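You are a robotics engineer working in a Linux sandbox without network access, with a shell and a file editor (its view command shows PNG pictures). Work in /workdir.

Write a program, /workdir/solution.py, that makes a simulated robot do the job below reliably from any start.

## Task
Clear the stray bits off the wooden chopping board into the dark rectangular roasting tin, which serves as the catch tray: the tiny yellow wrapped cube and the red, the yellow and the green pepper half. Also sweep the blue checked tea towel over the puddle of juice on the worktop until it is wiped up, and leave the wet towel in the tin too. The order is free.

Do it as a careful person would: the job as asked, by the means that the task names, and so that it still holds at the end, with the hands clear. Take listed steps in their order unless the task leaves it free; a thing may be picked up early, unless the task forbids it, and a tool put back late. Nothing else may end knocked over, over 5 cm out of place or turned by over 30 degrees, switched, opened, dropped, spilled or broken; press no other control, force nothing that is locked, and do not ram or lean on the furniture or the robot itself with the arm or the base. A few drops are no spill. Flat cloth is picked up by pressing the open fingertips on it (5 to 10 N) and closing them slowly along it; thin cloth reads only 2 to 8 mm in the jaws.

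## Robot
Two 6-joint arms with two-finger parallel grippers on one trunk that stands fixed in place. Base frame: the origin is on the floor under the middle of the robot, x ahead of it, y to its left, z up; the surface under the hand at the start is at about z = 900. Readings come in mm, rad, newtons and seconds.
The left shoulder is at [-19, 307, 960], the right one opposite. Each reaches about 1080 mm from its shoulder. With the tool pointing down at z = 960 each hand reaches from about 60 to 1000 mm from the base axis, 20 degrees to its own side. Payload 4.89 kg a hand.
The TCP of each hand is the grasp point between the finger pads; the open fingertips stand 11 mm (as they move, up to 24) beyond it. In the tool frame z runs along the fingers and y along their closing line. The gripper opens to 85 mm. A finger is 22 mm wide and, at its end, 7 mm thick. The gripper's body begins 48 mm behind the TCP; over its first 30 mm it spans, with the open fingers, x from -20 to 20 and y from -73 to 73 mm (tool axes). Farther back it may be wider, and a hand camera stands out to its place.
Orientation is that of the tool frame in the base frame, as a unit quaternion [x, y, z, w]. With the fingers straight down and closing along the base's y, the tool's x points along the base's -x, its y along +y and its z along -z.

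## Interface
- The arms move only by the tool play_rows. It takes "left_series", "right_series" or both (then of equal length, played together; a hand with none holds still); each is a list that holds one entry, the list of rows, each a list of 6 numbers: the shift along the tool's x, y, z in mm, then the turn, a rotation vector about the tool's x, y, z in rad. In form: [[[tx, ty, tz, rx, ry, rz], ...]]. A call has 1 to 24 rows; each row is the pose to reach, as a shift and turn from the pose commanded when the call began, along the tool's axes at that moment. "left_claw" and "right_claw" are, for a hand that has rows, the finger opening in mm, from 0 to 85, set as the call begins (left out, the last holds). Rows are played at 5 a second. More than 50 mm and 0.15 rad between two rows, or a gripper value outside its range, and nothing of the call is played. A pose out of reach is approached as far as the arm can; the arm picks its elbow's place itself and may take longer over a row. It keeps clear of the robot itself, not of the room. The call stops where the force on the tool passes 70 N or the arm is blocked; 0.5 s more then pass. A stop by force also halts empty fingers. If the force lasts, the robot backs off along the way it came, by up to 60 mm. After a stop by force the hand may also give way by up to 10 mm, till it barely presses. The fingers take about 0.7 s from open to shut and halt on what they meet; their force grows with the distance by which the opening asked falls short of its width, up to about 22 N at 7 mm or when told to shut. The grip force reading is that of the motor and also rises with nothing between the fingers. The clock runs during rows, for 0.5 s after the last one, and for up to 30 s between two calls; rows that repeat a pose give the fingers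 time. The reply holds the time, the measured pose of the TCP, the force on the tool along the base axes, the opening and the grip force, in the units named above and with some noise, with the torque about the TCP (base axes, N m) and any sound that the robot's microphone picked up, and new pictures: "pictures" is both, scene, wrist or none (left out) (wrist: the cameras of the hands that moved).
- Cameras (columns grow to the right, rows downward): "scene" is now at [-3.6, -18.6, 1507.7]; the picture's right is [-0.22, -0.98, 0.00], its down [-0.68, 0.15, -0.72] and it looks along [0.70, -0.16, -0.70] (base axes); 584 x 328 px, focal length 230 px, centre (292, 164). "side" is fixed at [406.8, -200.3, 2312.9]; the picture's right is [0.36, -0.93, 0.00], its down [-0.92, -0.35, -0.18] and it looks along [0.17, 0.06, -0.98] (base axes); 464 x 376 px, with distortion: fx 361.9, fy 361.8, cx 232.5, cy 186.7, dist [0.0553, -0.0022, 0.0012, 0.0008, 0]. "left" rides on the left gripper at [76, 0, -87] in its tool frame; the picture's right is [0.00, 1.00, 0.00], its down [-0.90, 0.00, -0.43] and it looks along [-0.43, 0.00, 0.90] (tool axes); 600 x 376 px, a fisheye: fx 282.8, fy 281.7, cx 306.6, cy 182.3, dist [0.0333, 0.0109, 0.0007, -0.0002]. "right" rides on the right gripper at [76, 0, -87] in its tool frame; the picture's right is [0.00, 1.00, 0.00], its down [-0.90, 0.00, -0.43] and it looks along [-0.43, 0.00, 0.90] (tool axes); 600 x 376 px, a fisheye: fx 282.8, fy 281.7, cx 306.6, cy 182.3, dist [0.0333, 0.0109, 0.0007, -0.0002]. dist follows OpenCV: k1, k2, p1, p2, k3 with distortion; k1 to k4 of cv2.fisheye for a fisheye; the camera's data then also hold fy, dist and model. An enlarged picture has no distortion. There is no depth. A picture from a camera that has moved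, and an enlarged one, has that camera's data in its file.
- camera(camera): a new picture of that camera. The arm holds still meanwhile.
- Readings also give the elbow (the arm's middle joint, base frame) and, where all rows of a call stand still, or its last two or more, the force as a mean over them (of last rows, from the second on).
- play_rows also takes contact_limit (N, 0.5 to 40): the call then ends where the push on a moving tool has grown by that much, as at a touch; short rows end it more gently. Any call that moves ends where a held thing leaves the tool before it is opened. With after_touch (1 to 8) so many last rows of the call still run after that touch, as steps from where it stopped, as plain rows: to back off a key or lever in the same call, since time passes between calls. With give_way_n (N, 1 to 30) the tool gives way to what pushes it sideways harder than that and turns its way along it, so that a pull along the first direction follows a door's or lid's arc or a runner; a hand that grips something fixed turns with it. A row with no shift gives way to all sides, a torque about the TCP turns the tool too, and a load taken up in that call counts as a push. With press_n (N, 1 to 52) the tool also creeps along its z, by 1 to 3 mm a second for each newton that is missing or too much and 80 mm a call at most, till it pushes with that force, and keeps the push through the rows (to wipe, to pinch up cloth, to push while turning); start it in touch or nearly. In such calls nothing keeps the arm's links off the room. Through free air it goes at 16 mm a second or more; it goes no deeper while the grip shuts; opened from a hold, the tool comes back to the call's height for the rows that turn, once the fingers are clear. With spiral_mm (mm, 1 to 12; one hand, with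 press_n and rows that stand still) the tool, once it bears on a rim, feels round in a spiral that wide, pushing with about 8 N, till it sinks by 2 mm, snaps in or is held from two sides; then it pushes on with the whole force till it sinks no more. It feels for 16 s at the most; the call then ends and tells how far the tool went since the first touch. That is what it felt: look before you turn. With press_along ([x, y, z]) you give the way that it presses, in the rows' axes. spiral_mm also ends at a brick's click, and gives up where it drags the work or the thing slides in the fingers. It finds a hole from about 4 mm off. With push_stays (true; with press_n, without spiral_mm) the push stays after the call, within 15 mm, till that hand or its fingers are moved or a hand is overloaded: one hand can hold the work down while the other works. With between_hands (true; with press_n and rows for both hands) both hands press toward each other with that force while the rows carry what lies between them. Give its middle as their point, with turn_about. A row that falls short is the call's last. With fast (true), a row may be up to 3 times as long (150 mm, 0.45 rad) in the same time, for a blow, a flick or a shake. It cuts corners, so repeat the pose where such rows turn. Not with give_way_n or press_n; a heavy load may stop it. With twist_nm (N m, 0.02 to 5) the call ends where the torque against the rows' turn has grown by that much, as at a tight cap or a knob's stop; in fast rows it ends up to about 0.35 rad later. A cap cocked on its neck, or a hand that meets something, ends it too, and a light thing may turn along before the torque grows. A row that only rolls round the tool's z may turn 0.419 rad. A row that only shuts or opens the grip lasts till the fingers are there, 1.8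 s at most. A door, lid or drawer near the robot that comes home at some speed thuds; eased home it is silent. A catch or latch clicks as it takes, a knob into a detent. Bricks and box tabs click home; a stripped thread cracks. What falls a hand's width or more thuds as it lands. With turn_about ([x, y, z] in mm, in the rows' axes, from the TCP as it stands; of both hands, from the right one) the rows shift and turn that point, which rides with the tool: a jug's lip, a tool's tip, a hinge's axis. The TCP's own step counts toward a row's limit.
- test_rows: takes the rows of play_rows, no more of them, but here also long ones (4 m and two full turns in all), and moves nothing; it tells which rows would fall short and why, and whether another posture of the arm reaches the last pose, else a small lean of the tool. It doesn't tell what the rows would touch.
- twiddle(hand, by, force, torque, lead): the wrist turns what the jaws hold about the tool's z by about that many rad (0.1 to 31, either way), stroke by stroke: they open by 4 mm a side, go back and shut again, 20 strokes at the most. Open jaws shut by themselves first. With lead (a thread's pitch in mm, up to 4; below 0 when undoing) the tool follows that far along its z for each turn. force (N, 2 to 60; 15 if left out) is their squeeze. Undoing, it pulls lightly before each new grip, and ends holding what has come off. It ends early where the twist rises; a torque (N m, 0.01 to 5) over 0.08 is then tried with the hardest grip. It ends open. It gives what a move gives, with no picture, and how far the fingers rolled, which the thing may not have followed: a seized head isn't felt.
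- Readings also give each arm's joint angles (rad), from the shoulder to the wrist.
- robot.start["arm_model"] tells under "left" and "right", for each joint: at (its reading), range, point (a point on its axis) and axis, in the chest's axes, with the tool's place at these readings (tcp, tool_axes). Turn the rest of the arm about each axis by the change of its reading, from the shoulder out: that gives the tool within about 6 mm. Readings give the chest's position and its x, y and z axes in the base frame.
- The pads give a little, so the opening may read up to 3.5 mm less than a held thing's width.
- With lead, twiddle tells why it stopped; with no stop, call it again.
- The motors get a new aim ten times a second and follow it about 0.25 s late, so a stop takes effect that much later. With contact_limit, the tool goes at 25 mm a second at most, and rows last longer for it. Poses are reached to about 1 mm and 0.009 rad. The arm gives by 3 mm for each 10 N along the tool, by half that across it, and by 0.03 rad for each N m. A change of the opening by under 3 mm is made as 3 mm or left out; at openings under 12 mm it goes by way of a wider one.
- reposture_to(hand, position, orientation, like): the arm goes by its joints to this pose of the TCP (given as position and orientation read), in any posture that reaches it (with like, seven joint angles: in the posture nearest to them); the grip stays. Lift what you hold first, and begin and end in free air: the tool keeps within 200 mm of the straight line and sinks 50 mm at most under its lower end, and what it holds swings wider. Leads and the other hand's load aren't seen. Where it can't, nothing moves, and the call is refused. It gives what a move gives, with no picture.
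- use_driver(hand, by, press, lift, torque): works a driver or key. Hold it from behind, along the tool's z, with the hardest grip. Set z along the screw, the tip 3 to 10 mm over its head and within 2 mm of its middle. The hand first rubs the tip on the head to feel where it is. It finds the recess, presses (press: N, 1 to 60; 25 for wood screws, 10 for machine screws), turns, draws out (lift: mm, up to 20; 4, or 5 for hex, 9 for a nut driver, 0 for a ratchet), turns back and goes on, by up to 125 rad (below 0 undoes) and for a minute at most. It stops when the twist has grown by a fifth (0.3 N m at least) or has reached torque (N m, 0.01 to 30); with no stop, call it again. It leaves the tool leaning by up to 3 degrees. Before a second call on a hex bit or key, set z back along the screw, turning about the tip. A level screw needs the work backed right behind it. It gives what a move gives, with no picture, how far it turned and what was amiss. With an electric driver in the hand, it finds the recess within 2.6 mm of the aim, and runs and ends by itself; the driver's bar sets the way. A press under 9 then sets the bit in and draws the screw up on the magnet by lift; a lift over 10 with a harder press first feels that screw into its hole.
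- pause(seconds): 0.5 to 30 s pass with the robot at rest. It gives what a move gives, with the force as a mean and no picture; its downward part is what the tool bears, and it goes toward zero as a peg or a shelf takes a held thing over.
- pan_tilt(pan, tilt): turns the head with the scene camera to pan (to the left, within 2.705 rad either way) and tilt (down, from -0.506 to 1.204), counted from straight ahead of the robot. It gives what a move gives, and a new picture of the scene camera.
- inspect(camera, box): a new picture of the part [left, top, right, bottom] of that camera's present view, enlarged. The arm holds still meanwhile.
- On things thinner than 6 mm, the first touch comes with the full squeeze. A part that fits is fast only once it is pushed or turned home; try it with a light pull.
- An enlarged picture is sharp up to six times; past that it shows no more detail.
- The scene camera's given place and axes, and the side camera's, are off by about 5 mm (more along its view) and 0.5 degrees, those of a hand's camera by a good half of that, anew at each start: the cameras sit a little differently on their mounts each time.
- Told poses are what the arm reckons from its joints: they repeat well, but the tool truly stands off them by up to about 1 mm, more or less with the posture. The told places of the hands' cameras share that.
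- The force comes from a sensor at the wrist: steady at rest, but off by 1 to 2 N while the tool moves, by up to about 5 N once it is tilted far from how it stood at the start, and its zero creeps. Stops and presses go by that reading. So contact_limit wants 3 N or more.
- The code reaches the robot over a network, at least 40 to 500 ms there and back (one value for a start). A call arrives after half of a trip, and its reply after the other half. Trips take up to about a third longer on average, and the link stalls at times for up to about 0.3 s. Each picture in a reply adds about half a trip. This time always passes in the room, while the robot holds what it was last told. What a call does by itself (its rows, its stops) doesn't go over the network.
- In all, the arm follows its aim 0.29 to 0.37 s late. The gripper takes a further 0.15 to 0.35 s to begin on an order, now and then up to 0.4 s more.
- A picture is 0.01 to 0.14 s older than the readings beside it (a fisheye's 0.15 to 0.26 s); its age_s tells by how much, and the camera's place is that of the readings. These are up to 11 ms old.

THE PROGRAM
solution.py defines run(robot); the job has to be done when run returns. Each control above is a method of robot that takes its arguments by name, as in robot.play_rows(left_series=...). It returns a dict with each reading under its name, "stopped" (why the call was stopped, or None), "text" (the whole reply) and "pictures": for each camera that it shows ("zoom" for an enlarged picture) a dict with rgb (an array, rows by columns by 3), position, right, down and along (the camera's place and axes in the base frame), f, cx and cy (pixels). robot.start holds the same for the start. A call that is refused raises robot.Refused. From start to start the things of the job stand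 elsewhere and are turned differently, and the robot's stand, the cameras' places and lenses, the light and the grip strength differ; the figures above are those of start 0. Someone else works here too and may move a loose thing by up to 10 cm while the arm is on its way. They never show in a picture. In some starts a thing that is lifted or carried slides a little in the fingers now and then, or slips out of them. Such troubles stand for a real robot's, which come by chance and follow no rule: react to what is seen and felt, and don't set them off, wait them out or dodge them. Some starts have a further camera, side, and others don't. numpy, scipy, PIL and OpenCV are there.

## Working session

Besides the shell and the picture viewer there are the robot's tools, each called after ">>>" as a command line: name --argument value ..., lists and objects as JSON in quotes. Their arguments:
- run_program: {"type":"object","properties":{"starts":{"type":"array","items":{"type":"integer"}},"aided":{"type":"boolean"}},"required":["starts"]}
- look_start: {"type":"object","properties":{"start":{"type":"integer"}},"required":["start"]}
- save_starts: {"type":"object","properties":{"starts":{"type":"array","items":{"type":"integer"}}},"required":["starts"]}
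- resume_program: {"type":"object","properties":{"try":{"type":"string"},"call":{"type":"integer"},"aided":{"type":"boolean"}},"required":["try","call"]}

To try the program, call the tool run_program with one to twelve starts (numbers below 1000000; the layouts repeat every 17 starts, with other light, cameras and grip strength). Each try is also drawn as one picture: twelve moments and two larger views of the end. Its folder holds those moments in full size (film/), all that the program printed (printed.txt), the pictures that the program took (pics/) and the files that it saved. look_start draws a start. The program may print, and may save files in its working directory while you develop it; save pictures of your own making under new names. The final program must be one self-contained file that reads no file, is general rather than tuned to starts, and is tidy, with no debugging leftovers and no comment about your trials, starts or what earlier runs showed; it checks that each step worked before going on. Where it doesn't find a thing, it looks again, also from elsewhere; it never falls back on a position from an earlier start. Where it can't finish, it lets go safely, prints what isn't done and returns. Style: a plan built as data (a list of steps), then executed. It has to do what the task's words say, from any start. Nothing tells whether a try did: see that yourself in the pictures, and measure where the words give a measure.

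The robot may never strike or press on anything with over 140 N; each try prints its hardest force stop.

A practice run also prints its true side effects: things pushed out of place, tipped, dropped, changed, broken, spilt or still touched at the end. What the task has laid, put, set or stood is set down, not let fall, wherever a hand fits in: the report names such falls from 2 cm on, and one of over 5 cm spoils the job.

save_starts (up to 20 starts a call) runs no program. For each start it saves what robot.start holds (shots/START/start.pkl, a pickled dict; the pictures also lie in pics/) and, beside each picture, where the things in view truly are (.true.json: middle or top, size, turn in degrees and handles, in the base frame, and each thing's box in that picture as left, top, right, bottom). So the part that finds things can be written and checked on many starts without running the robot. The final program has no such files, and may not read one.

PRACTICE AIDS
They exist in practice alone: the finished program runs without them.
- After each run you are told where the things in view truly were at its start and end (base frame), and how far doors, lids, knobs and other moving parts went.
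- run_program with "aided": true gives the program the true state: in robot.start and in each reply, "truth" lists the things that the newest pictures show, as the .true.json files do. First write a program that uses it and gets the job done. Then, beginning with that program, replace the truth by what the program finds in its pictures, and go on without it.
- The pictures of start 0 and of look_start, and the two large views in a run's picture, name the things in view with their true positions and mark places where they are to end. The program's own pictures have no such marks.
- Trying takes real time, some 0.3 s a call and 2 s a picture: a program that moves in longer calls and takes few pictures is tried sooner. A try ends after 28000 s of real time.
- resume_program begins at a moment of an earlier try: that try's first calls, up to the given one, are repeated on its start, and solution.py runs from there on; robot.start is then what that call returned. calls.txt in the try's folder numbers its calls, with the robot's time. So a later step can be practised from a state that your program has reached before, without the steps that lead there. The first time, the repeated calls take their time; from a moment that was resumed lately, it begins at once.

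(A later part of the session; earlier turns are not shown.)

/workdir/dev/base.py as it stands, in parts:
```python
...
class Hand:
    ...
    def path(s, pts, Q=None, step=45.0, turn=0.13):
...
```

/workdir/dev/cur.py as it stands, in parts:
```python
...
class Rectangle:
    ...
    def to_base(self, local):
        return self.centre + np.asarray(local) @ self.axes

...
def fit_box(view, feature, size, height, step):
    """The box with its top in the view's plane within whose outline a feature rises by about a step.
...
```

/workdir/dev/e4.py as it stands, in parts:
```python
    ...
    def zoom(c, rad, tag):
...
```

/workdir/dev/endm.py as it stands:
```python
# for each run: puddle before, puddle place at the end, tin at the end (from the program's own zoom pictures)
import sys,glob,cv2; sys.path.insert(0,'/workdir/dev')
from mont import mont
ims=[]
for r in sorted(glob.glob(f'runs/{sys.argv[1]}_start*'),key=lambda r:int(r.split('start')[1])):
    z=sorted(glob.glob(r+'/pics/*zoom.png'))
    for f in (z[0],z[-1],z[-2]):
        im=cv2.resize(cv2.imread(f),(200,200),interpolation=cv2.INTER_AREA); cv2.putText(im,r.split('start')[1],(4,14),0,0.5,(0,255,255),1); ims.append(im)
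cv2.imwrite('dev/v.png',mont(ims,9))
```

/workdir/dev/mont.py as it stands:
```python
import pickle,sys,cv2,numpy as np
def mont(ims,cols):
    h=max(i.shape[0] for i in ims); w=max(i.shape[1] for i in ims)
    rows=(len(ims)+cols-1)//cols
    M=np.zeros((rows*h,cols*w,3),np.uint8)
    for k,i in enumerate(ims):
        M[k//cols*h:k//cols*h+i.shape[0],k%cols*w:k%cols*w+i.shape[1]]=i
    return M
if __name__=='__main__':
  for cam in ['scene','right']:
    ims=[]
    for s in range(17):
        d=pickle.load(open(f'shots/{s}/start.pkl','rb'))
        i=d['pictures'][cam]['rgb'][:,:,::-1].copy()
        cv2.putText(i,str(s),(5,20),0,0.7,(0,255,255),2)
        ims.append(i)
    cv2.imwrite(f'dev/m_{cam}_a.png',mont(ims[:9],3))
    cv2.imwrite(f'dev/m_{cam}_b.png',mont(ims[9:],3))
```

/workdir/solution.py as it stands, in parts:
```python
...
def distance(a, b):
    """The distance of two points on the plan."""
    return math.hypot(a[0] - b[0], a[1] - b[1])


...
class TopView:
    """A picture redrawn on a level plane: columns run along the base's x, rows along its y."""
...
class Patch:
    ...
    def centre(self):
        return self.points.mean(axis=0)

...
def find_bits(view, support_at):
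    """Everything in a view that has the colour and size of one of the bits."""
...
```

View /workdir/dev/v.png

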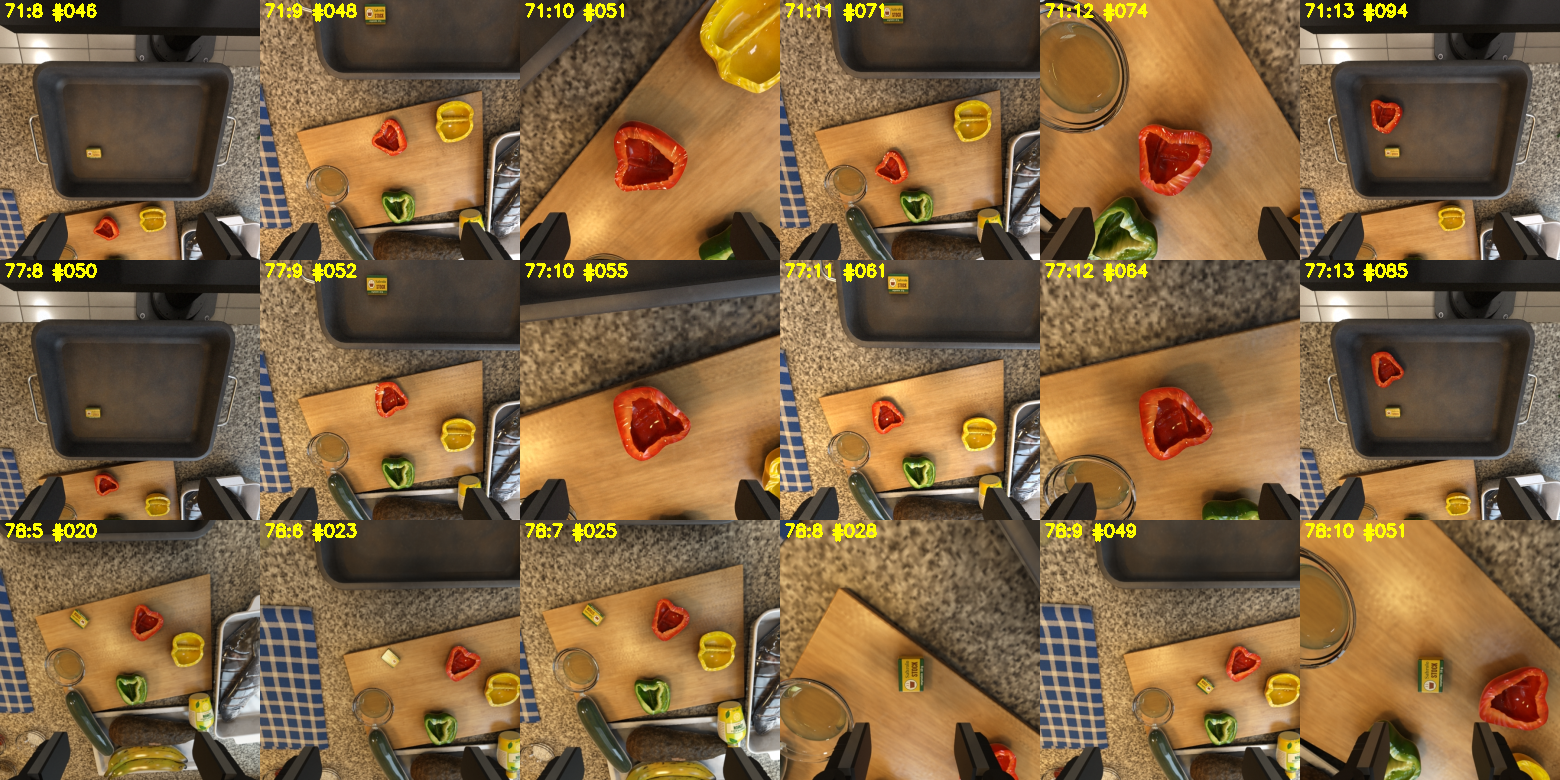

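```bash
cd /workdir
cat runs/025_start77/pics/055_zoom.json | head -c 900; echo; cat > dev/shift.py <<'E'
import sys,glob,json,cv2,numpy as np; sys.path.insert(0,'/workdir/dev')
import importlib.util
sp=importlib.util.spec_from_file_location('S','/workdir/solution.py'); S=importlib.util.module_from_spec(sp); sys.modules['S']=S; sp.loader.exec_module(S)
def load(f):
    d=json.load(open(f[:-4]+'.json')); p={k:(np.array(v) if isinstance(v,list) else v) for k,v in d.items()}
    p['rgb']=cv2.imread(f)[...,::-1].copy(); return p
if __name__=='__main__':
    run=sys.argv[1]
    for spec in sys.argv[2:]:
        s,name,ks=spec.split(':'); z=sorted(glob.glob(f'runs/{run}_start{s}/pics/*zoom.png')); cs=[]
        for k in ks.split(','):
            v=S.TopView(load(z[int(k)]),(680,-300),300,918)
            cs+= [b.centre for b in S.find_bits(v,lambda p:918) if b.name.startswith(name) and b.full_size and b.centre[0]>540][:1]
        print(s,name,np.round(cs),round(S.distance(cs[0],cs[-1])))
E
python dev/shift.py 025 "71:red:10,12" "77:red:10,12" "78:yellow c:8,10"
```

```text
{"position": [534.9, -306.5, 1132.0], "right": [0.1047, 0.9945, -0.0036], "down": [0.8969, -0.0929, 0.4324], "along": [0.4297, -0.0485, -0.9017], "f": 540.2, "cx": 304.2, "cy": 411.3, "age_s": 0.182}
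71 red [[ 623. -316.]
 [ 685. -349.]] 71
77 red [[ 611. -318.]
 [ 648. -366.]] 60
78 yellow c [[ 621. -356.]
 [ 678. -283.]] 92
```

>>> run_program --starts '[80,81,82,83,84,85,86,87,88,89,90,91]'

```text
start 80: the program ran to its end; ended at 365 s after 148 calls; force stops 0; side effects: none; picture: runs/026_start80/film.png
truly, at the start (base frame, mm): green pepper half middle [767.0, -295.0, 936.0], turned -148.0 degrees; roasting tin middle [390.0, -250.0, 932.0], turned -90.0 degrees; red pepper half middle [614.0, -265.0, 934.0], turned -90.0 degrees; yellow pepper half middle [703.0, -186.0, 933.0], turned -88.0 degrees; stock cube middle [669.0, -339.0, 923.0], turned -27.0 degrees; tea towel middle [690.0, -682.0, 903.0], its own corners [[853.0, -802.0, 901.0], [851.0, -797.0, 903.0], [844.0, -798.0, 904.0], [840.0, -797.0, 906.0]], 26% lying open; spring onion middle [380.0, 148.0, 904.0], turned -90.0 degrees; spring onion middle [452.0, 197.0, 904.0], turned -90.0 degrees; oil bowl middle [717.0, -444.0, 937.0], turned -90.0 degrees; spring onion middle [425.0, 264.0, 905.0], turned -90.0 degrees; chopping board middle [698.0, -300.0, 909.0], turned -78.0 degrees
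truly, at the end (base frame, mm): green pepper half middle [341.0, -169.0, 922.0], turned -170.0 degrees; roasting tin middle [390.0, -250.0, 932.0], turned -90.0 degrees; red pepper half middle [339.0, -336.0, 920.0], turned -111.0 degrees; yellow pepper half middle [428.0, -167.0, 919.0], turned -87.0 degrees; stock cube middle [429.0, -340.0, 909.0], turned 3.0 degrees; tea towel middle [378.0, -261.0, 934.0], its own corners [[505.0, -301.0, 911.0], [412.0, -187.0, 905.0], [449.0, -155.0, 922.0], [447.0, -133.0, 939.0]], 13% lying open; spring onion middle [425.0, 264.0, 905.0], turned -90.0 degrees; teaspoon middle [410.0, 450.0, 907.0], turned -82.0 degrees; spring onion middle [452.0, 197.0, 904.0], turned -90.0 degrees; spring onion middle [380.0, 148.0, 904.0], turned -90.0 degrees; pastry brush middle [490.0, 470.0, 906.0], turned -75.0 degrees
truly, parts that move: kitchen scale tare button slides from 0 (shut) to 2 (open) mm: -0 at the start, -0 to -0 on the way, -0 at the end; right middle cupboard door turns from 0 (shut) to 108 (open) degrees: 0 at the start, 0 to 0 on the way, 0 at the end; top pan unit pan drawer slides from 0 (shut) to 475 (open) mm: 0 at the start, 0 to 0 on the way, 0 at the end
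Could not lay the towel in the tin: the towel does not lie all in the tin
Not done: the towel in the tin

start 81: the program ran to its end; ended at 297 s after 138 calls; force stops 0; side effects: none; picture: runs/026_start81/film.png
truly, at the start (base frame, mm): green pepper half middle [817.0, -395.0, 936.0], turned -148.0 degrees; roasting tin middle [413.0, -293.0, 932.0], turned 87.0 degrees; red pepper half middle [687.0, -377.0, 934.0], turned -96.0 degrees; yellow pepper half middle [752.0, -281.0, 933.0], turned 91.0 degrees; stock cube middle [658.0, -467.0, 923.0], turned -22.0 degrees; tea towel middle [740.0, -782.0, 903.0], its own corners [[903.0, -902.0, 901.0], [901.0, -897.0, 903.0], [894.0, -898.0, 904.0], [890.0, -897.0, 906.0]], 26% lying open; spring onion middle [430.0, 48.0, 904.0], turned -90.0 degrees; spring onion middle [502.0, 97.0, 904.0], turned -90.0 degrees; spring onion middle [475.0, 164.0, 905.0], turned -90.0 degrees; oil bowl middle [767.0, -544.0, 937.0], turned -90.0 degrees; chopping board middle [748.0, -400.0, 909.0], turned -78.0 degrees
truly, at the end (base frame, mm): green pepper half middle [368.0, -209.0, 922.0], turned -175.0 degrees; roasting tin middle [413.0, -293.0, 932.0], turned 87.0 degrees; red pepper half middle [357.0, -375.0, 920.0], turned -116.0 degrees; yellow pepper half middle [452.0, -214.0, 919.0], turned 88.0 degrees; stock cube middle [448.0, -388.0, 909.0], turned -3.0 degrees; tea towel middle [410.0, -311.0, 932.0], its own corners [[519.0, -424.0, 907.0], [461.0, -234.0, 905.0], [451.0, -242.0, 912.0], [444.0, -234.0, 935.0]], 13% lying open; teaspoon middle [460.0, 350.0, 907.0], turned -82.0 degrees; pastry brush middle [540.0, 370.0, 906.0], turned -75.0 degrees; spring onion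 middle [475.0, 164.0, 905.0], turned -90.0 degrees
truly, parts that move: kitchen scale tare button slides from 0 (shut) to 2 (open) mm: -0 at the start, -0 to -0 on the way, -0 at the end; right middle cupboard door turns from 0 (shut) to 108 (open) degrees: 0 at the start, 0 to 0 on the way, 0 at the end; top pan unit pan drawer slides from 0 (shut) to 475 (open) mm: 0 at the start, 0 to 0 on the way, 0 at the end
The job is done.

start 82: the program ran to its end; ended at 307 s after 137 calls; force stops 0; side effects: none; picture: runs/026_start82/film.png
truly, at the start (base frame, mm): green pepper half middle [772.0, -252.0, 936.0], turned 87.0 degrees; roasting tin middle [390.0, -250.0, 932.0], turned -90.0 degrees; red pepper half middle [590.0, -206.0, 934.0], turned 170.0 degrees; yellow pepper half middle [679.0, -233.0, 933.0], turned -5.0 degrees; stock cube middle [632.0, -477.0, 923.0], turned 53.0 degrees; tea towel middle [690.0, -682.0, 903.0], its own corners [[853.0, -802.0, 901.0], [851.0, -797.0, 903.0], [844.0, -798.0, 904.0], [839.0, -798.0, 906.0]], 26% lying open; spring onion middle [380.0, 148.0, 904.0], turned -90.0 degrees; spring onion middle [452.0, 197.0, 904.0], turned -90.0 degrees; spring onion middle [425.0, 264.0, 905.0], turned -90.0 degrees; sea bream middle [725.0, 40.0, 919.0]; sea bream middle [712.0, -52.0, 920.0]; baking dish middle [745.0, -4.0, 931.0], turned -82.0 degrees; oil bowl middle [717.0, -444.0, 937.0], turned -90.0 degrees; chopping board middle [698.0, -300.0, 909.0], turned -78.0 degrees; top sea bream middle [787.0, -24.0, 928.0]
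truly, at the end (base frame, mm): green pepper half middle [341.0, -163.0, 922.0], turned 113.0 degrees; roasting tin middle [390.0, -250.0, 932.0], turned -90.0 degrees; red pepper half middle [332.0, -340.0, 920.0], turned -180.0 degrees; yellow pepper half middle [421.0, -165.0, 919.0], turned -4.0 degrees; stock cube middle [431.0, -342.0, 909.0], turned 0.0 degrees; tea towel middle [379.0, -252.0, 935.0], its own corners [[424.0, -192.0, 905.0], [412.0, -187.0, 906.0], [417.0, -172.0, 911.0], [420.0, -175.0, 912.0]], 11% lying open; spring onion middle [425.0, 264.0, 905.0], turned -90.0 degrees; teaspoon middle [410.0, 450.0, 907.0], turned -82.0 degrees; spring onion middle [452.0, 197.0, 904.0], turned -90.0 degrees; spring onion middle [380.0, 148.0, 904.0], turned -90.0 degrees; pastry brush middle [490.0, 470.0, 906.0], turned -75.0 degrees
truly, parts that move: kitchen scale tare button slides from 0 (shut) to 2 (open) mm: -0 at the start, -0 to -0 on the way, -0 at the end; right middle cupboard door turns from 0 (shut) to 108 (open) degrees: 0 at the start, 0 to 0 on the way, 0 at the end; top pan unit pan drawer slides from 0 (shut) to 475 (open) mm: 0 at the start, 0 to 0 on the way, 0 at the end
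The job is done.

start 83: the program ran to its end; ended at 320 s after 150 calls; force stops 0; side effects: none; picture: runs/026_start83/film.png
truly, at the start (base frame, mm): green pepper half middle [767.0, -295.0, 936.0], turned -148.0 degrees; roasting tin middle [390.0, -250.0, 932.0], turned -90.0 degrees; red pepper half middle [601.0, -264.0, 934.0], turned 93.0 degrees; yellow pepper half middle [681.0, -179.0, 933.0], turned -90.0 degrees; stock cube middle [648.0, -372.0, 923.0], turned 171.0 degrees; tea towel middle [690.0, -682.0, 903.0], its own corners [[853.0, -802.0, 901.0], [851.0, -797.0, 903.0], [844.0, -798.0, 904.0], [840.0, -797.0, 906.0]], 26% lying open; spring onion middle [380.0, 148.0, 904.0], turned -90.0 degrees; spring onion middle [452.0, 197.0, 904.0], turned -90.0 degrees; spring onion middle [425.0, 264.0, 905.0], turned -90.0 degrees; sea bream middle [712.0, -52.0, 920.0]; sea bream middle [725.0, 40.0, 919.0]; baking dish middle [745.0, -4.0, 931.0], turned -82.0 degrees
truly, at the end (base frame, mm): green pepper half middle [340.0, -167.0, 922.0], turned -168.0 degrees; roasting tin middle [390.0, -250.0, 932.0], turned -90.0 degrees; red pepper half middle [346.0, -346.0, 920.0], turned 68.0 degrees; yellow pepper half middle [424.0, -167.0, 919.0], turned -93.0 degrees; stock cube middle [429.0, -340.0, 909.0], turned 91.0 degrees; tea towel middle [393.0, -262.0, 934.0], its own corners [[481.0, -357.0, 905.0], [398.0, -199.0, 905.0], [472.0, -216.0, 905.0], [484.0, -191.0, 905.0]], 12% lying open; spring onion middle [425.0, 264.0, 905.0], turned -90.0 degrees; teaspoon middle [410.0, 450.0, 907.0], turned -82.0 degrees; spring onion middle [452.0, 197.0, 904.0], turned -90.0 degrees; spring onion middle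 [380.0, 148.0, 904.0], turned -90.0 degrees; pastry brush middle [490.0, 470.0, 906.0], turned -75.0 degrees
truly, parts that move: kitchen scale tare button slides from 0 (shut) to 2 (open) mm: -0 at the start, -0 to -0 on the way, -0 at the end; right middle cupboard door turns from 0 (shut) to 108 (open) degrees: 0 at the start, 0 to 0 on the way, 0 at the end; top pan unit pan drawer slides from 0 (shut) to 475 (open) mm: 0 at the start, 0 to 0 on the way, 0 at the end
The yellow cube slipped out of the fingers.
The job is done.

start 84: the program ran to its end; ended at 375 s after 141 calls; force stops 0; side effects: none; picture: runs/026_start84/film.png
truly, at the start (base frame, mm): green pepper half middle [817.0, -295.0, 936.0], turned -148.0 degrees; roasting tin middle [436.0, -250.0, 932.0], turned -90.0 degrees; red pepper half middle [665.0, -300.0, 934.0], turned -57.0 degrees; yellow pepper half middle [649.0, -190.0, 933.0], turned 82.0 degrees; stock cube middle [686.0, -479.0, 923.0], turned -5.0 degrees; tea towel middle [740.0, -682.0, 903.0], its own corners [[903.0, -802.0, 901.0], [901.0, -797.0, 903.0], [894.0, -798.0, 904.0], [889.0, -798.0, 906.0]], 26% lying open; spring onion middle [430.0, 148.0, 904.0], turned -90.0 degrees; spring onion middle [502.0, 197.0, 904.0], turned -90.0 degrees; spring onion middle [475.0, 264.0, 905.0], turned -90.0 degrees
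truly, at the end (base frame, mm): green pepper half middle [387.0, -169.0, 922.0], turned -171.0 degrees; roasting tin middle [436.0, -250.0, 932.0], turned -90.0 degrees; red pepper half middle [384.0, -336.0, 920.0], turned -111.0 degrees; yellow pepper half middle [468.0, -169.0, 919.0], turned 91.0 degrees; stock cube middle [473.0, -340.0, 909.0], turned 0.0 degrees; tea towel middle [440.0, -265.0, 936.0], its own corners [[529.0, -285.0, 905.0], [452.0, -199.0, 909.0], [529.0, -223.0, 905.0], [535.0, -191.0, 905.0]], 11% lying open; spring onion middle [475.0, 264.0, 905.0], turned -90.0 degrees; teaspoon middle [460.0, 450.0, 907.0], turned -82.0 degrees; spring onion middle [502.0, 197.0, 904.0], turned -90.0 degrees; spring onion middle [430.0, 148.0, 904.0], turned -90.0 degrees; pastry brush middle [540.0, 470.0, 906.0], turned -75.0 degrees
truly, parts that move: kitchen scale tare button slides from 0 (shut) to 2 (open) mm: -0 at the start, -0 to -0 on the way, -0 at the end; right middle cupboard door turns from 0 (shut) to 108 (open) degrees: 0 at the start, 0 to 0 on the way, 0 at the end; top pan unit pan drawer slides from 0 (shut) to 475 (open) mm: 0 at the start, 0 to 0 on the way, 0 at the end
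The job is done.

start 85: the program ran to its end; ended at 326 s after 155 calls; force stops 0; side effects: none; picture: runs/026_start85/film.png
truly, at the start (base frame, mm): green pepper half middle [767.0, -295.0, 936.0], turned -148.0 degrees; roasting tin middle [390.0, -250.0, 932.0], turned -90.0 degrees; red pepper half middle [636.0, -342.0, 934.0], turned -148.0 degrees; yellow pepper half middle [681.0, -179.0, 933.0], turned -90.0 degrees; stock cube middle [610.0, -200.0, 923.0], turned -80.0 degrees; tea towel middle [690.0, -682.0, 903.0], its own corners [[853.0, -802.0, 901.0], [851.0, -797.0, 903.0], [844.0, -798.0, 904.0], [840.0, -797.0, 906.0]], 26% lying open; spring onion middle [380.0, 148.0, 904.0], turned -90.0 degrees; spring onion middle [452.0, 197.0, 904.0], turned -90.0 degrees; spring onion middle [425.0, 264.0, 905.0], turned -90.0 degrees; oil bowl middle [717.0, -444.0, 937.0], turned -90.0 degrees; chopping board middle [698.0, -300.0, 909.0], turned -78.0 degrees
truly, at the end (base frame, mm): green pepper half middle [341.0, -167.0, 922.0], turned -172.0 degrees; roasting tin middle [390.0, -250.0, 932.0], turned -90.0 degrees; red pepper half middle [335.0, -335.0, 920.0], turned -113.0 degrees; yellow pepper half middle [425.0, -167.0, 919.0], turned -95.0 degrees; stock cube middle [431.0, -343.0, 909.0], turned -91.0 degrees; tea towel middle [392.0, -251.0, 936.0], its own corners [[402.0, -171.0, 905.0], [420.0, -147.0, 915.0], [419.0, -155.0, 912.0], [419.0, -163.0, 915.0]], 11% lying open; spring onion middle [425.0, 264.0, 905.0], turned -90.0 degrees; teaspoon middle [410.0, 450.0, 907.0], turned -82.0 degrees; spring onion middle [452.0, 197.0, 904.0], turned -90.0 degrees; spring onion middle [380.0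, 148.0, 904.0], turned -90.0 degrees; pastry brush middle [490.0, 470.0, 906.0], turned -75.0 degrees
truly, parts that move: kitchen scale tare button slides from 0 (shut) to 2 (open) mm: -0 at the start, -0 to -0 on the way, -0 at the end; right middle cupboard door turns from 0 (shut) to 108 (open) degrees: 0 at the start, 0 to 0 on the way, 0 at the end; top pan unit pan drawer slides from 0 (shut) to 475 (open) mm: 0 at the start, 0 to 0 on the way, 0 at the end
The green pepper half slipped out of the fingers.
The job is done.

start 86: the program ran to its end; ended at 305 s after 139 calls; force stops 0; side effects: none; picture: runs/026_start86/film.png
truly, at the start (base frame, mm): green pepper half middle [776.0, -237.0, 936.0], turned 97.0 degrees; roasting tin middle [390.0, -250.0, 932.0], turned -90.0 degrees; red pepper half middle [681.0, -309.0, 934.0], turned -97.0 degrees; yellow pepper half middle [681.0, -179.0, 933.0], turned -90.0 degrees; stock cube middle [612.0, -167.0, 923.0], turned -97.0 degrees; tea towel middle [690.0, -682.0, 903.0], its own corners [[853.0, -802.0, 901.0], [851.0, -797.0, 903.0], [844.0, -798.0, 904.0], [840.0, -797.0, 906.0]], 26% lying open; spring onion middle [380.0, 148.0, 904.0], turned -90.0 degrees; spring onion middle [452.0, 197.0, 904.0], turned -90.0 degrees; spring onion middle [425.0, 264.0, 905.0], turned -90.0 degrees; oil bowl middle [717.0, -444.0, 937.0], turned -90.0 degrees; sea bream middle [725.0, 40.0, 919.0]; sea bream middle [712.0, -52.0, 920.0]; baking dish middle [745.0, -4.0, 931.0], turned -82.0 degrees; chopping board middle [698.0, -300.0, 909.0], turned -78.0 degrees; top sea bream middle [787.0, -24.0, 928.0]
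truly, at the end (base frame, mm): green pepper half middle [337.0, -160.0, 922.0], turned 110.0 degrees; roasting tin middle [390.0, -250.0, 932.0], turned -90.0 degrees; red pepper half middle [337.0, -335.0, 920.0], turned -111.0 degrees; yellow pepper half middle [424.0, -165.0, 919.0], turned -93.0 degrees; stock cube middle [439.0, -340.0, 909.0], turned -62.0 degrees; tea towel middle [379.0, -255.0, 935.0], its own corners [[410.0, -198.0, 917.0], [402.0, -198.0, 917.0], [399.0, -204.0, 907.0], [403.0, -201.0, 915.0]], 10% lying open; spring onion middle [425.0, 264.0, 905.0], turned -90.0 degrees; teaspoon middle [410.0, 450.0, 907.0], turned -82.0 degrees; spring onion middle [452.0, 197.0, 904.0], turned -90.0 degrees; spring onion middle [380.0, 148.0, 904.0], turned -90.0 degrees; pastry brush middle [490.0, 470.0, 906.0], turned -75.0 degrees
truly, parts that move: kitchen scale tare button slides from 0 (shut) to 2 (open) mm: -0 at the start, -0 to -0 on the way, -0 at the end; right middle cupboard door turns from 0 (shut) to 108 (open) degrees: 0 at the start, 0 to 0 on the way, 0 at the end; top pan unit pan drawer slides from 0 (shut) to 475 (open) mm: 0 at the start, 0 to 0 on the way, 0 at the end
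The job is done.

start 87: the program ran to its end; ended at 294 s after 139 calls; force stops 0; side effects: none; picture: runs/026_start87/film.png
truly, at the start (base frame, mm): green pepper half middle [769.0, -227.0, 936.0], turned 174.0 degrees; roasting tin middle [390.0, -200.0, 932.0], turned -90.0 degrees; red pepper half middle [635.0, -250.0, 934.0], turned 135.0 degrees; yellow pepper half middle [588.0, -153.0, 933.0], turned 2.0 degrees; stock cube middle [644.0, -343.0, 923.0], turned 73.0 degrees; tea towel middle [690.0, -632.0, 903.0], its own corners [[853.0, -752.0, 901.0], [851.0, -747.0, 903.0], [844.0, -748.0, 904.0], [840.0, -747.0, 906.0]], 26% lying open; spring onion middle [380.0, 198.0, 904.0], turned -90.0 degrees; spring onion middle [452.0, 247.0, 904.0], turned -90.0 degrees; sea bream middle [712.0, -2.0, 920.0]; spring onion middle [425.0, 314.0, 905.0], turned -90.0 degrees; sea bream middle [725.0, 90.0, 919.0]; baking dish middle [745.0, 46.0, 931.0], turned -82.0 degrees; oil bowl middle [717.0, -394.0, 937.0], turned -90.0 degrees; chopping board middle [698.0, -250.0, 909.0], turned -78.0 degrees; top sea bream middle [787.0, 26.0, 928.0]
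truly, at the end (base frame, mm): green pepper half middle [341.0, -117.0, 922.0], turned -171.0 degrees; roasting tin middle [390.0, -200.0, 932.0], turned -90.0 degrees; red pepper half middle [346.0, -295.0, 920.0], turned 67.0 degrees; yellow pepper half middle [422.0, -117.0, 919.0], turned -5.0 degrees; stock cube middle [428.0, -290.0, 909.0], turned 0.0 degrees; tea towel middle [384.0, -219.0, 938.0], its own corners [[464.0, -303.0, 905.0], [437.0, -129.0, 921.0], [449.0, -129.0, 941.0], [452.0, -135.0, 948.0]], 11% lying open; spring onion middle [425.0, 314.0, 905.0], turned -90.0 degrees; spring onion middle [452.0, 247.0, 904.0], turned -90.0 degrees; spring onion middle [380.0, 198.0, 904.0], turned -90.0 degrees; teaspoon middle [410.0, 500.0, 907.0], turned -82.0 degrees
truly, parts that move: kitchen scale tare button slides from 0 (shut) to 2 (open) mm: -0 at the start, -0 to -0 on the way, -0 at the end; right middle cupboard door turns from 0 (shut) to 108 (open) degrees: 0 at the start, 0 to 0 on the way, 0 at the end; top pan unit pan drawer slides from 0 (shut) to 475 (open) mm: 0 at the start, 0 to 0 on the way, 0 at the end
The job is done.

start 88: the program ran to its end; ended at 346 s after 155 calls; force stops 0; side effects: none; picture: runs/026_start88/film.png
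truly, at the start (base frame, mm): green pepper half middle [767.0, -295.0, 936.0], turned -148.0 degrees; roasting tin middle [390.0, -250.0, 932.0], turned -90.0 degrees; red pepper half middle [625.0, -319.0, 934.0], turned 31.0 degrees; yellow pepper half middle [593.0, -198.0, 933.0], turned -86.0 degrees; stock cube middle [644.0, -439.0, 923.0], turned 101.0 degrees; tea towel middle [690.0, -682.0, 903.0], its own corners [[853.0, -802.0, 901.0], [851.0, -797.0, 903.0], [844.0, -798.0, 904.0], [840.0, -797.0, 906.0]], 26% lying open; spring onion middle [380.0, 148.0, 904.0], turned -90.0 degrees; spring onion middle [452.0, 197.0, 904.0], turned -90.0 degrees; oil bowl middle [717.0, -444.0, 937.0], turned -90.0 degrees; spring onion middle [425.0, 264.0, 905.0], turned -90.0 degrees; chopping board middle [698.0, -300.0, 909.0], turned -78.0 degrees; sea bream middle [712.0, -52.0, 920.0]; sea bream middle [725.0, 40.0, 919.0]
truly, at the end (base frame, mm): green pepper half middle [316.0, -162.0, 922.0], turned -161.0 degrees; roasting tin middle [390.0, -250.0, 932.0], turned -90.0 degrees; red pepper half middle [339.0, -343.0, 920.0], turned -31.0 degrees; yellow pepper half middle [430.0, -163.0, 919.0], turned -89.0 degrees; stock cube middle [424.0, -341.0, 909.0], turned 90.0 degrees; tea towel middle [388.0, -254.0, 936.0], its own corners [[493.0, -241.0, 905.0], [411.0, -220.0, 919.0], [410.0, -224.0, 920.0], [412.0, -217.0, 906.0]], 11% lying open; spring onion middle [425.0, 264.0, 905.0], turned -90.0 degrees; teaspoon middle [410.0, 450.0, 907.0], turned -82.0 degrees; spring onion middle [452.0, 197.0, 904.0], turned -90.0 degrees; spring onion middle [380.0, 148.0, 904.0], turned -90.0 degrees; pastry brush middle [490.0, 470.0, 906.0],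 turned -75.0 degrees
truly, parts that move: kitchen scale tare button slides from 0 (shut) to 2 (open) mm: -0 at the start, -0 to -0 on the way, -0 at the end; right middle cupboard door turns from 0 (shut) to 108 (open) degrees: 0 at the start, 0 to 0 on the way, 0 at the end; top pan unit pan drawer slides from 0 (shut) to 475 (open) mm: 0 at the start, 0 to 0 on the way, 0 at the end
The red pepper half was not caught by the fingers.
The job is done.

start 89: the program ran to its end; ended at 296 s after 136 calls; force stops 0; side effects: none; picture: runs/026_start89/film.png
truly, at the start (base frame, mm): green pepper half middle [767.0, -295.0, 936.0], turned -148.0 degrees; roasting tin middle [390.0, -250.0, 932.0], turned -90.0 degrees; red pepper half middle [616.0, -336.0, 934.0], turned -97.0 degrees; yellow pepper half middle [681.0, -179.0, 933.0], turned -90.0 degrees; stock cube middle [578.0, -242.0, 923.0], turned 17.0 degrees; tea towel middle [690.0, -682.0, 903.0], its own corners [[853.0, -802.0, 901.0], [851.0, -797.0, 903.0], [844.0, -798.0, 904.0], [839.0, -798.0, 906.0]], 26% lying open; spring onion middle [380.0, 148.0, 904.0], turned -90.0 degrees; spring onion middle [452.0, 197.0, 904.0], turned -90.0 degrees; oil bowl middle [717.0, -444.0, 937.0], turned -90.0 degrees; chopping board middle [698.0, -300.0, 909.0], turned -78.0 degrees; spring onion middle [425.0, 264.0, 905.0], turned -90.0 degrees
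truly, at the end (base frame, mm): green pepper half middle [344.0, -163.0, 922.0], turned -173.0 degrees; roasting tin middle [390.0, -250.0, 932.0], turned -90.0 degrees; red pepper half middle [340.0, -336.0, 920.0], turned -111.0 degrees; yellow pepper half middle [436.0, -167.0, 919.0], turned -88.0 degrees; stock cube middle [433.0, -343.0, 909.0], turned -3.0 degrees; tea towel middle [388.0, -254.0, 936.0], its own corners [[413.0, -173.0, 905.0], [428.0, -155.0, 913.0], [428.0, -163.0, 911.0], [429.0, -163.0, 913.0]], 12% lying open; spring onion middle [425.0, 264.0, 905.0], turned -90.0 degrees; teaspoon middle [410.0, 450.0, 907.0], turned -82.0 degrees; spring onion middle [452.0, 197.0, 904.0], turned -90.0 degrees; spring onion middle [380.0, 148.0, 904.0], turned -90.0 degrees; pastry brush middle [490.0, 470.0, 906.0], turned -75.0 degrees
truly, parts that move: kitchen scale tare button slides from 0 (shut) to 2 (open) mm: -0 at the start, -0 to -0 on the way, -0 at the end; right middle cupboard door turns from 0 (shut) to 108 (open) degrees: 0 at the start, 0 to 0 on the way, 0 at the end; top pan unit pan drawer slides from 0 (shut) to 475 (open) mm: 0 at the start, 0 to 0 on the way, 0 at the end
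The job is done.

start 90: the program ran to its end; ended at 329 s after 137 calls; force stops 0; side effects: none; picture: runs/026_start90/film.png
truly, at the start (base frame, mm): green pepper half middle [767.0, -295.0, 936.0], turned -148.0 degrees; roasting tin middle [390.0, -250.0, 932.0], turned -90.0 degrees; red pepper half middle [621.0, -319.0, 934.0], turned 145.0 degrees; yellow pepper half middle [681.0, -179.0, 933.0], turned -90.0 degrees; stock cube middle [630.0, -485.0, 923.0], turned 109.0 degrees; tea towel middle [690.0, -682.0, 903.0], its own corners [[853.0, -802.0, 901.0], [851.0, -797.0, 903.0], [844.0, -798.0, 904.0], [840.0, -797.0, 906.0]], 26% lying open; spring onion middle [380.0, 148.0, 904.0], turned -90.0 degrees; spring onion middle [452.0, 197.0, 904.0], turned -90.0 degrees; spring onion middle [425.0, 264.0, 905.0], turned -90.0 degrees
truly, at the end (base frame, mm): green pepper half middle [314.0, -174.0, 922.0], turned -167.0 degrees; roasting tin middle [390.0, -250.0, 932.0], turned -90.0 degrees; red pepper half middle [334.0, -335.0, 920.0], turned 153.0 degrees; yellow pepper half middle [431.0, -168.0, 919.0], turned -88.0 degrees; stock cube middle [430.0, -340.0, 909.0], turned 180.0 degrees; tea towel middle [383.0, -267.0, 933.0], its own corners [[475.0, -352.0, 905.0], [438.0, -218.0, 930.0], [424.0, -165.0, 910.0], [438.0, -143.0, 929.0]], 12% lying open; spring onion middle [425.0, 264.0, 905.0], turned -90.0 degrees; teaspoon middle [410.0, 450.0, 907.0], turned -82.0 degrees; spring onion middle [452.0, 197.0, 904.0], turned -90.0 degrees; spring onion middle [380.0, 148.0, 904.0], turned -90.0 degrees; pastry brush middle [490.0, 470.0, 906.0], turned -75.0 degrees
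truly, parts that move: kitchen scale tare button slides from 0 (shut) to 2 (open) mm: -0 at the start, -0 to -0 on the way, -0 at the end; right middle cupboard door turns from 0 (shut) to 108 (open) degrees: 0 at the start, 0 to 0 on the way, 0 at the end; top pan unit pan drawer slides from 0 (shut) to 475 (open) mm: 0 at the start, 0 to 0 on the way, 0 at the end
The job is done.

start 91: the program ran to its end; ended at 312 s after 149 calls; force stops 0; side effects: none; picture: runs/026_start91/film.png
truly, at the start (base frame, mm): green pepper half middle [767.0, -295.0, 936.0], turned -148.0 degrees; roasting tin middle [390.0, -250.0, 932.0], turned -90.0 degrees; red pepper half middle [638.0, -280.0, 934.0], turned 95.0 degrees; yellow pepper half middle [596.0, -188.0, 933.0], turned -89.0 degrees; stock cube middle [639.0, -354.0, 923.0], turned -45.0 degrees; tea towel middle [690.0, -682.0, 903.0], its own corners [[853.0, -802.0, 901.0], [851.0, -797.0, 903.0], [844.0, -798.0, 904.0], [840.0, -797.0, 906.0]], 26% lying open; oil bowl middle [717.0, -444.0, 937.0], turned -90.0 degrees; spring onion middle [380.0, 148.0, 904.0], turned -90.0 degrees; spring onion middle [452.0, 197.0, 904.0], turned -90.0 degrees; chopping board middle [698.0, -300.0, 909.0], turned -78.0 degrees; spring onion middle [425.0, 264.0, 905.0], turned -90.0 degrees
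truly, at the end (base frame, mm): green pepper half middle [340.0, -169.0, 922.0], turned -171.0 degrees; roasting tin middle [390.0, -250.0, 932.0], turned -90.0 degrees; red pepper half middle [345.0, -336.0, 920.0], turned 116.0 degrees; yellow pepper half middle [423.0, -167.0, 919.0], turned -92.0 degrees; stock cube middle [429.0, -340.0, 909.0], turned 1.0 degrees; tea towel middle [382.0, -264.0, 936.0], its own corners [[504.0, -342.0, 906.0], [402.0, -224.0, 905.0], [406.0, -210.0, 905.0], [431.0, -184.0, 924.0]], 14% lying open; spring onion middle [425.0, 264.0, 905.0], turned -90.0 degrees; teaspoon middle [410.0, 450.0, 907.0], turned -82.0 degrees; spring onion middle [452.0, 197.0, 904.0], turned -90.0 degrees; spring onion middle [380.0, 148.0, 904.0], turned -90.0 degrees; pastry brush middle [490.0, 470.0, 906.0], turned -75.0 degrees
truly, parts that move: kitchen scale tare button slides from 0 (shut) to 2 (open) mm: -0 at the start, -0 to -0 on the way, -0 at the end; right middle cupboard door turns from 0 (shut) to 108 (open) degrees: 0 at the start, 0 to 0 on the way, 0 at the end; top pan unit pan drawer slides from 0 (shut) to 475 (open) mm: 0 at the start, 0 to 0 on the way, 0 at the end
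The red pepper half slipped out of the fingers.
The job is done.
```

```bash
cd /workdir && sed -n 98,150p runs/026_start80/calls.txt | tr '\n' ';'; echo; ls runs/026_start80/pics | grep png | tail -22 | tr '\n' ' '; python dev/endm.py 026
```

```text
98 226.0 s inspect;99 230.3 s play_rows;100 230.6 s inspect;101 235.7 s play_rows;102 236.0 s inspect;103 238.4 s play_rows;104 238.7 s inspect;105 241.9 s play_rows;106 242.3 s camera;107 249.7 s play_rows;108 251.5 s play_rows;109 254.2 s play_rows;110 256.9 s play_rows;111 259.3 s play_rows;112 261.9 s play_rows;113 264.4 s play_rows;114 266.5 s play_rows;115 266.9 s camera;116 272.1 s play_rows;117 275.2 s play_rows;118 278.3 s play_rows;119 281.3 s play_rows;120 284.5 s play_rows;121 287.7 s play_rows;122 290.8 s play_rows;123 295.6 s play_rows;124 301.3 s play_rows;125 302.4 s play_rows;126 302.8 s inspect;127 307.5 s play_rows;128 307.9 s camera;129 313.3 s play_rows;130 313.6 s camera;131 318.8 s play_rows;132 319.2 s camera;133 324.3 s play_rows;134 324.6 s camera;135 329.7 s play_rows;136 330.1 s camera;137 335.2 s play_rows;138 335.6 s camera;139 340.7 s play_rows;140 341.0 s camera;141 345.5 s play_rows;142 350.0 s play_rows;143 352.4 s play_rows;144 354.7 s play_rows;145 357.0 s play_rows;146 361.4 s play_rows;147 361.8 s inspect;148 365.2 s play_rows;
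080_zoom.png 092_scene.png 098_zoom.png 101_zoom.png 103_zoom.png 115_scene.png 121_zoom.png 123_zoom.png 126_zoom.png 128_zoom.png 130_zoom.png 132_right.png 143_scene.png 156_zoom.png 158_scene.png 160_scene.png 162_scene.png 164_scene.png 166_scene.png 168_scene.png 170_scene.png 178_zoom.png 
```

View /workdir/runs/026_start80/film.png

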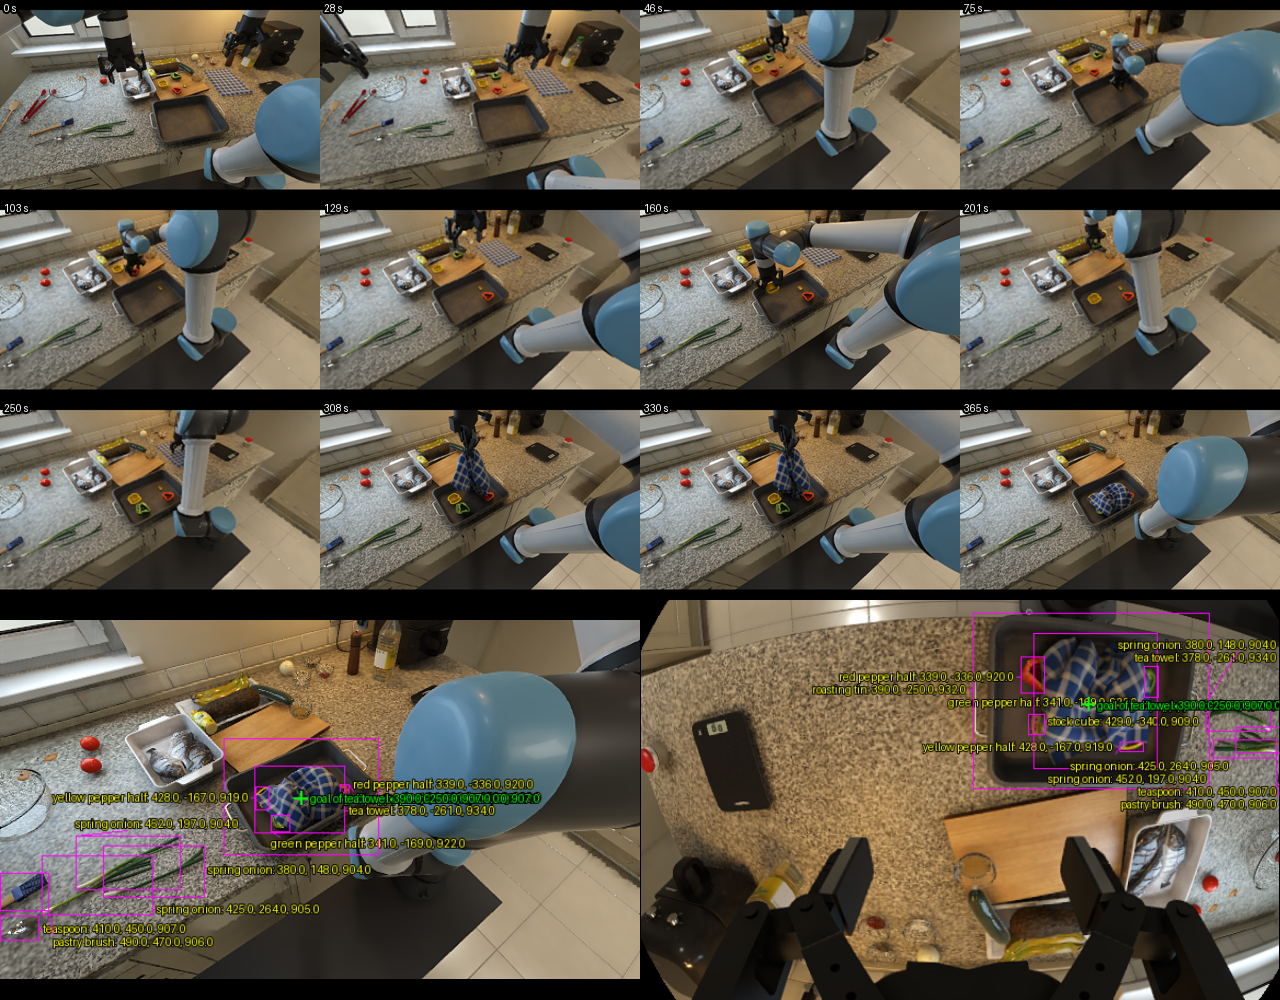

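View /workdir/dev/v.png

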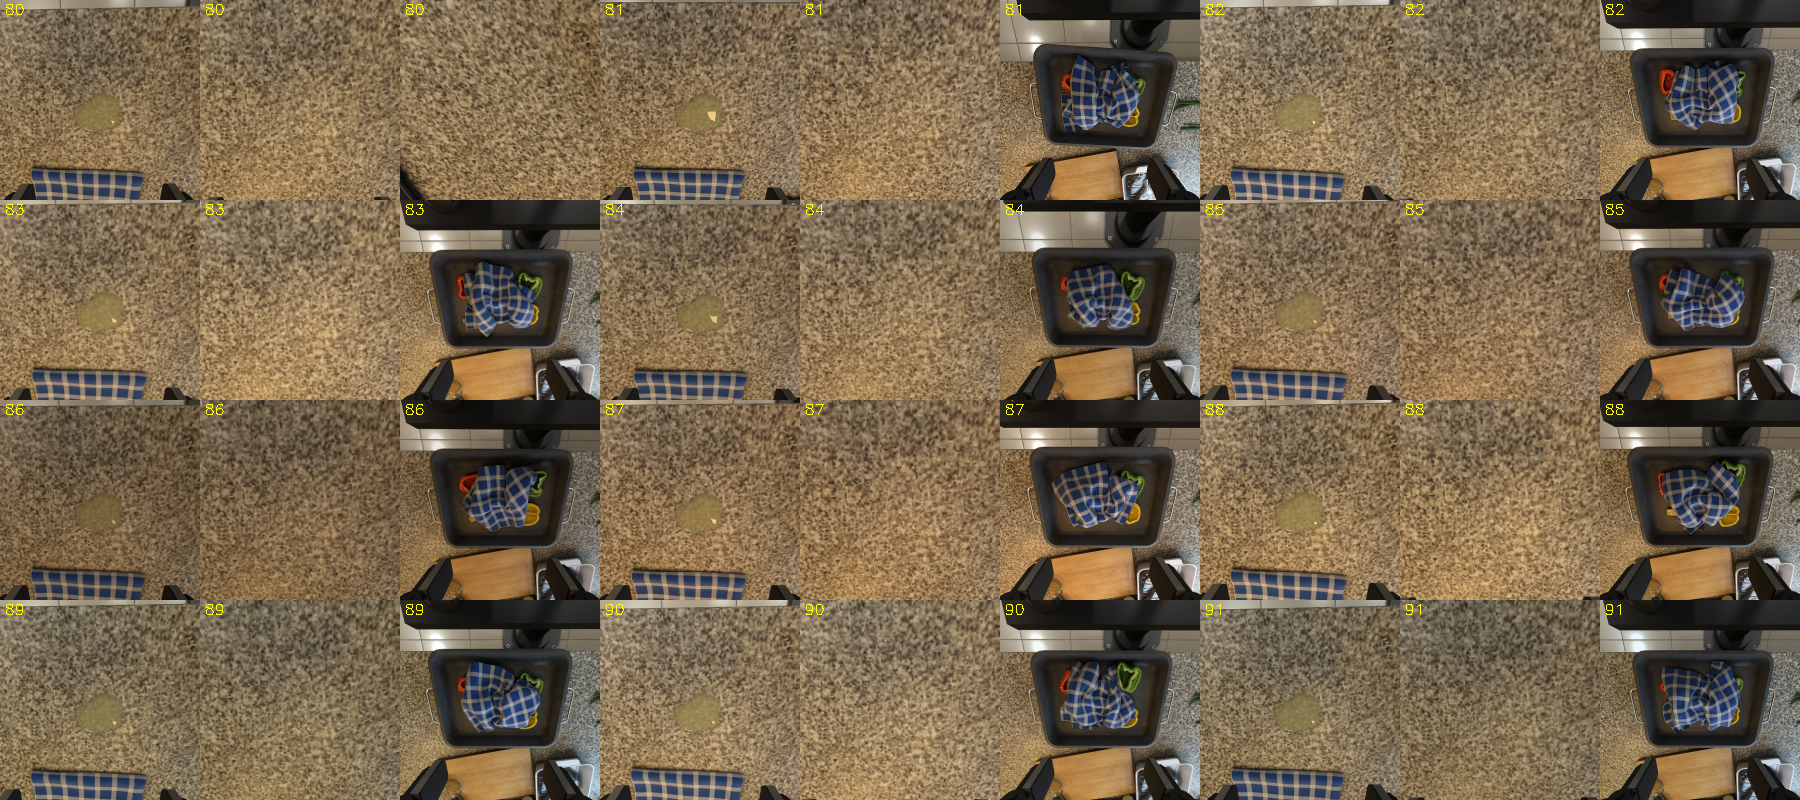

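```bash
cd /workdir && cat > dev/headchk.py <<'E'
import sys,glob,cv2,numpy as np,math; sys.path.insert(0,'/workdir/dev')
from shift import S,load
from mont import mont
r=sys.argv[1]; c=np.array(eval(sys.argv[2]),float); ims=[]
near=c.copy()
for f in sorted(glob.glob(r+'/pics/*scene.png'))[1:]:
    p=load(f)
    for nr in (c,near):
        v=S.TopView(p,nr,330,965,3.0)
        rim,q=S.fit_box(v,-v.light,tuple(s-8 for s in S.TIN_SIZE),65,0.5)
        print(f[-13:],np.round(rim.centre-c,1),round(math.degrees(rim.angle),1),round(q,2),end='  |  ')
    print(); near=rim.centre
    im=cv2.resize(v.rgb[...,::-1].astype(np.uint8),None,fx=1.7,fy=1.7)
    pts=(rim.to_base(np.array([[1,1],[1,-1],[-1,-1],[-1,1]])*np.array(rim.size)/2)-v.origin)/3*1.7
    cv2.polylines(im,[pts.astype(np.int32)],True,(0,255,255),1); cv2.putText(im,f[-13:-10],(4,16),0,0.6,(0,255,255),2); ims.append(im)
cv2.imwrite('dev/v.png',mont(ims[-10:],5))
E
python dev/headchk.py runs/026_start80 390,-250
```

```text
018_scene.png [-10.9  -4.5] 88.8 0.61  |  018_scene.png [-10.9  -4.5] 88.8 0.61  |  
019_scene.png [-10.9  -4.5] 88.8 0.61  |  019_scene.png [-11.1  -5.3] 89.0 0.61  |  
042_scene.png [-10.7  -3.7] 89.5 0.55  |  042_scene.png [-11.   -3.3] 89.2 0.55  |  
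068_scene.png [-11.3  -5.6] 88.4 0.55  |  068_scene.png [-11.   -5.5] 88.4 0.55  |  
092_scene.png [-10.7  -4.3] 88.9 0.53  |  092_scene.png [-11.1  -4.1] 88.9 0.53  |  
115_scene.png [-10.7  -6.9] 88.9 0.49  |  115_scene.png [-11.   -5.9] 88.8 0.49  |  
143_scene.png [-1.6 -9.3] 95.2 0.5  |  143_scene.png [-9.9 -7.6] 89.7 0.52  |  
158_scene.png [-9.4 -4.4] 89.4 0.49  |  158_scene.png [-8.8 -6.2] 89.9 0.49  |  
160_scene.png [-9.5 -4.7] 89.4 0.46  |  160_scene.png [-9.2 -4.5] 89.4 0.46  |  
162_scene.png [-9.4 -4.6] 89.4 0.49  |  162_scene.png [-9.5 -5.5] 89.5 0.5  |  
164_scene.png [-9.5 -4.6] 89.4 0.46  |  164_scene.png [-9.4 -6. ] 89.3 0.46  |  
166_scene.png [-9.3 -4.5] 89.5 0.49  |  166_scene.png [-9.7 -4.5] 89.5 0.49  |  
168_scene.png [-9.3 -4.5] 89.4 0.46  |  168_scene.png [-9.7 -5.5] 89.4 0.46  |  
170_scene.png [-9.4 -4.5] 89.4 0.49  |  170_scene.png [-9.1 -5.8] 89.8 0.49  |  
```

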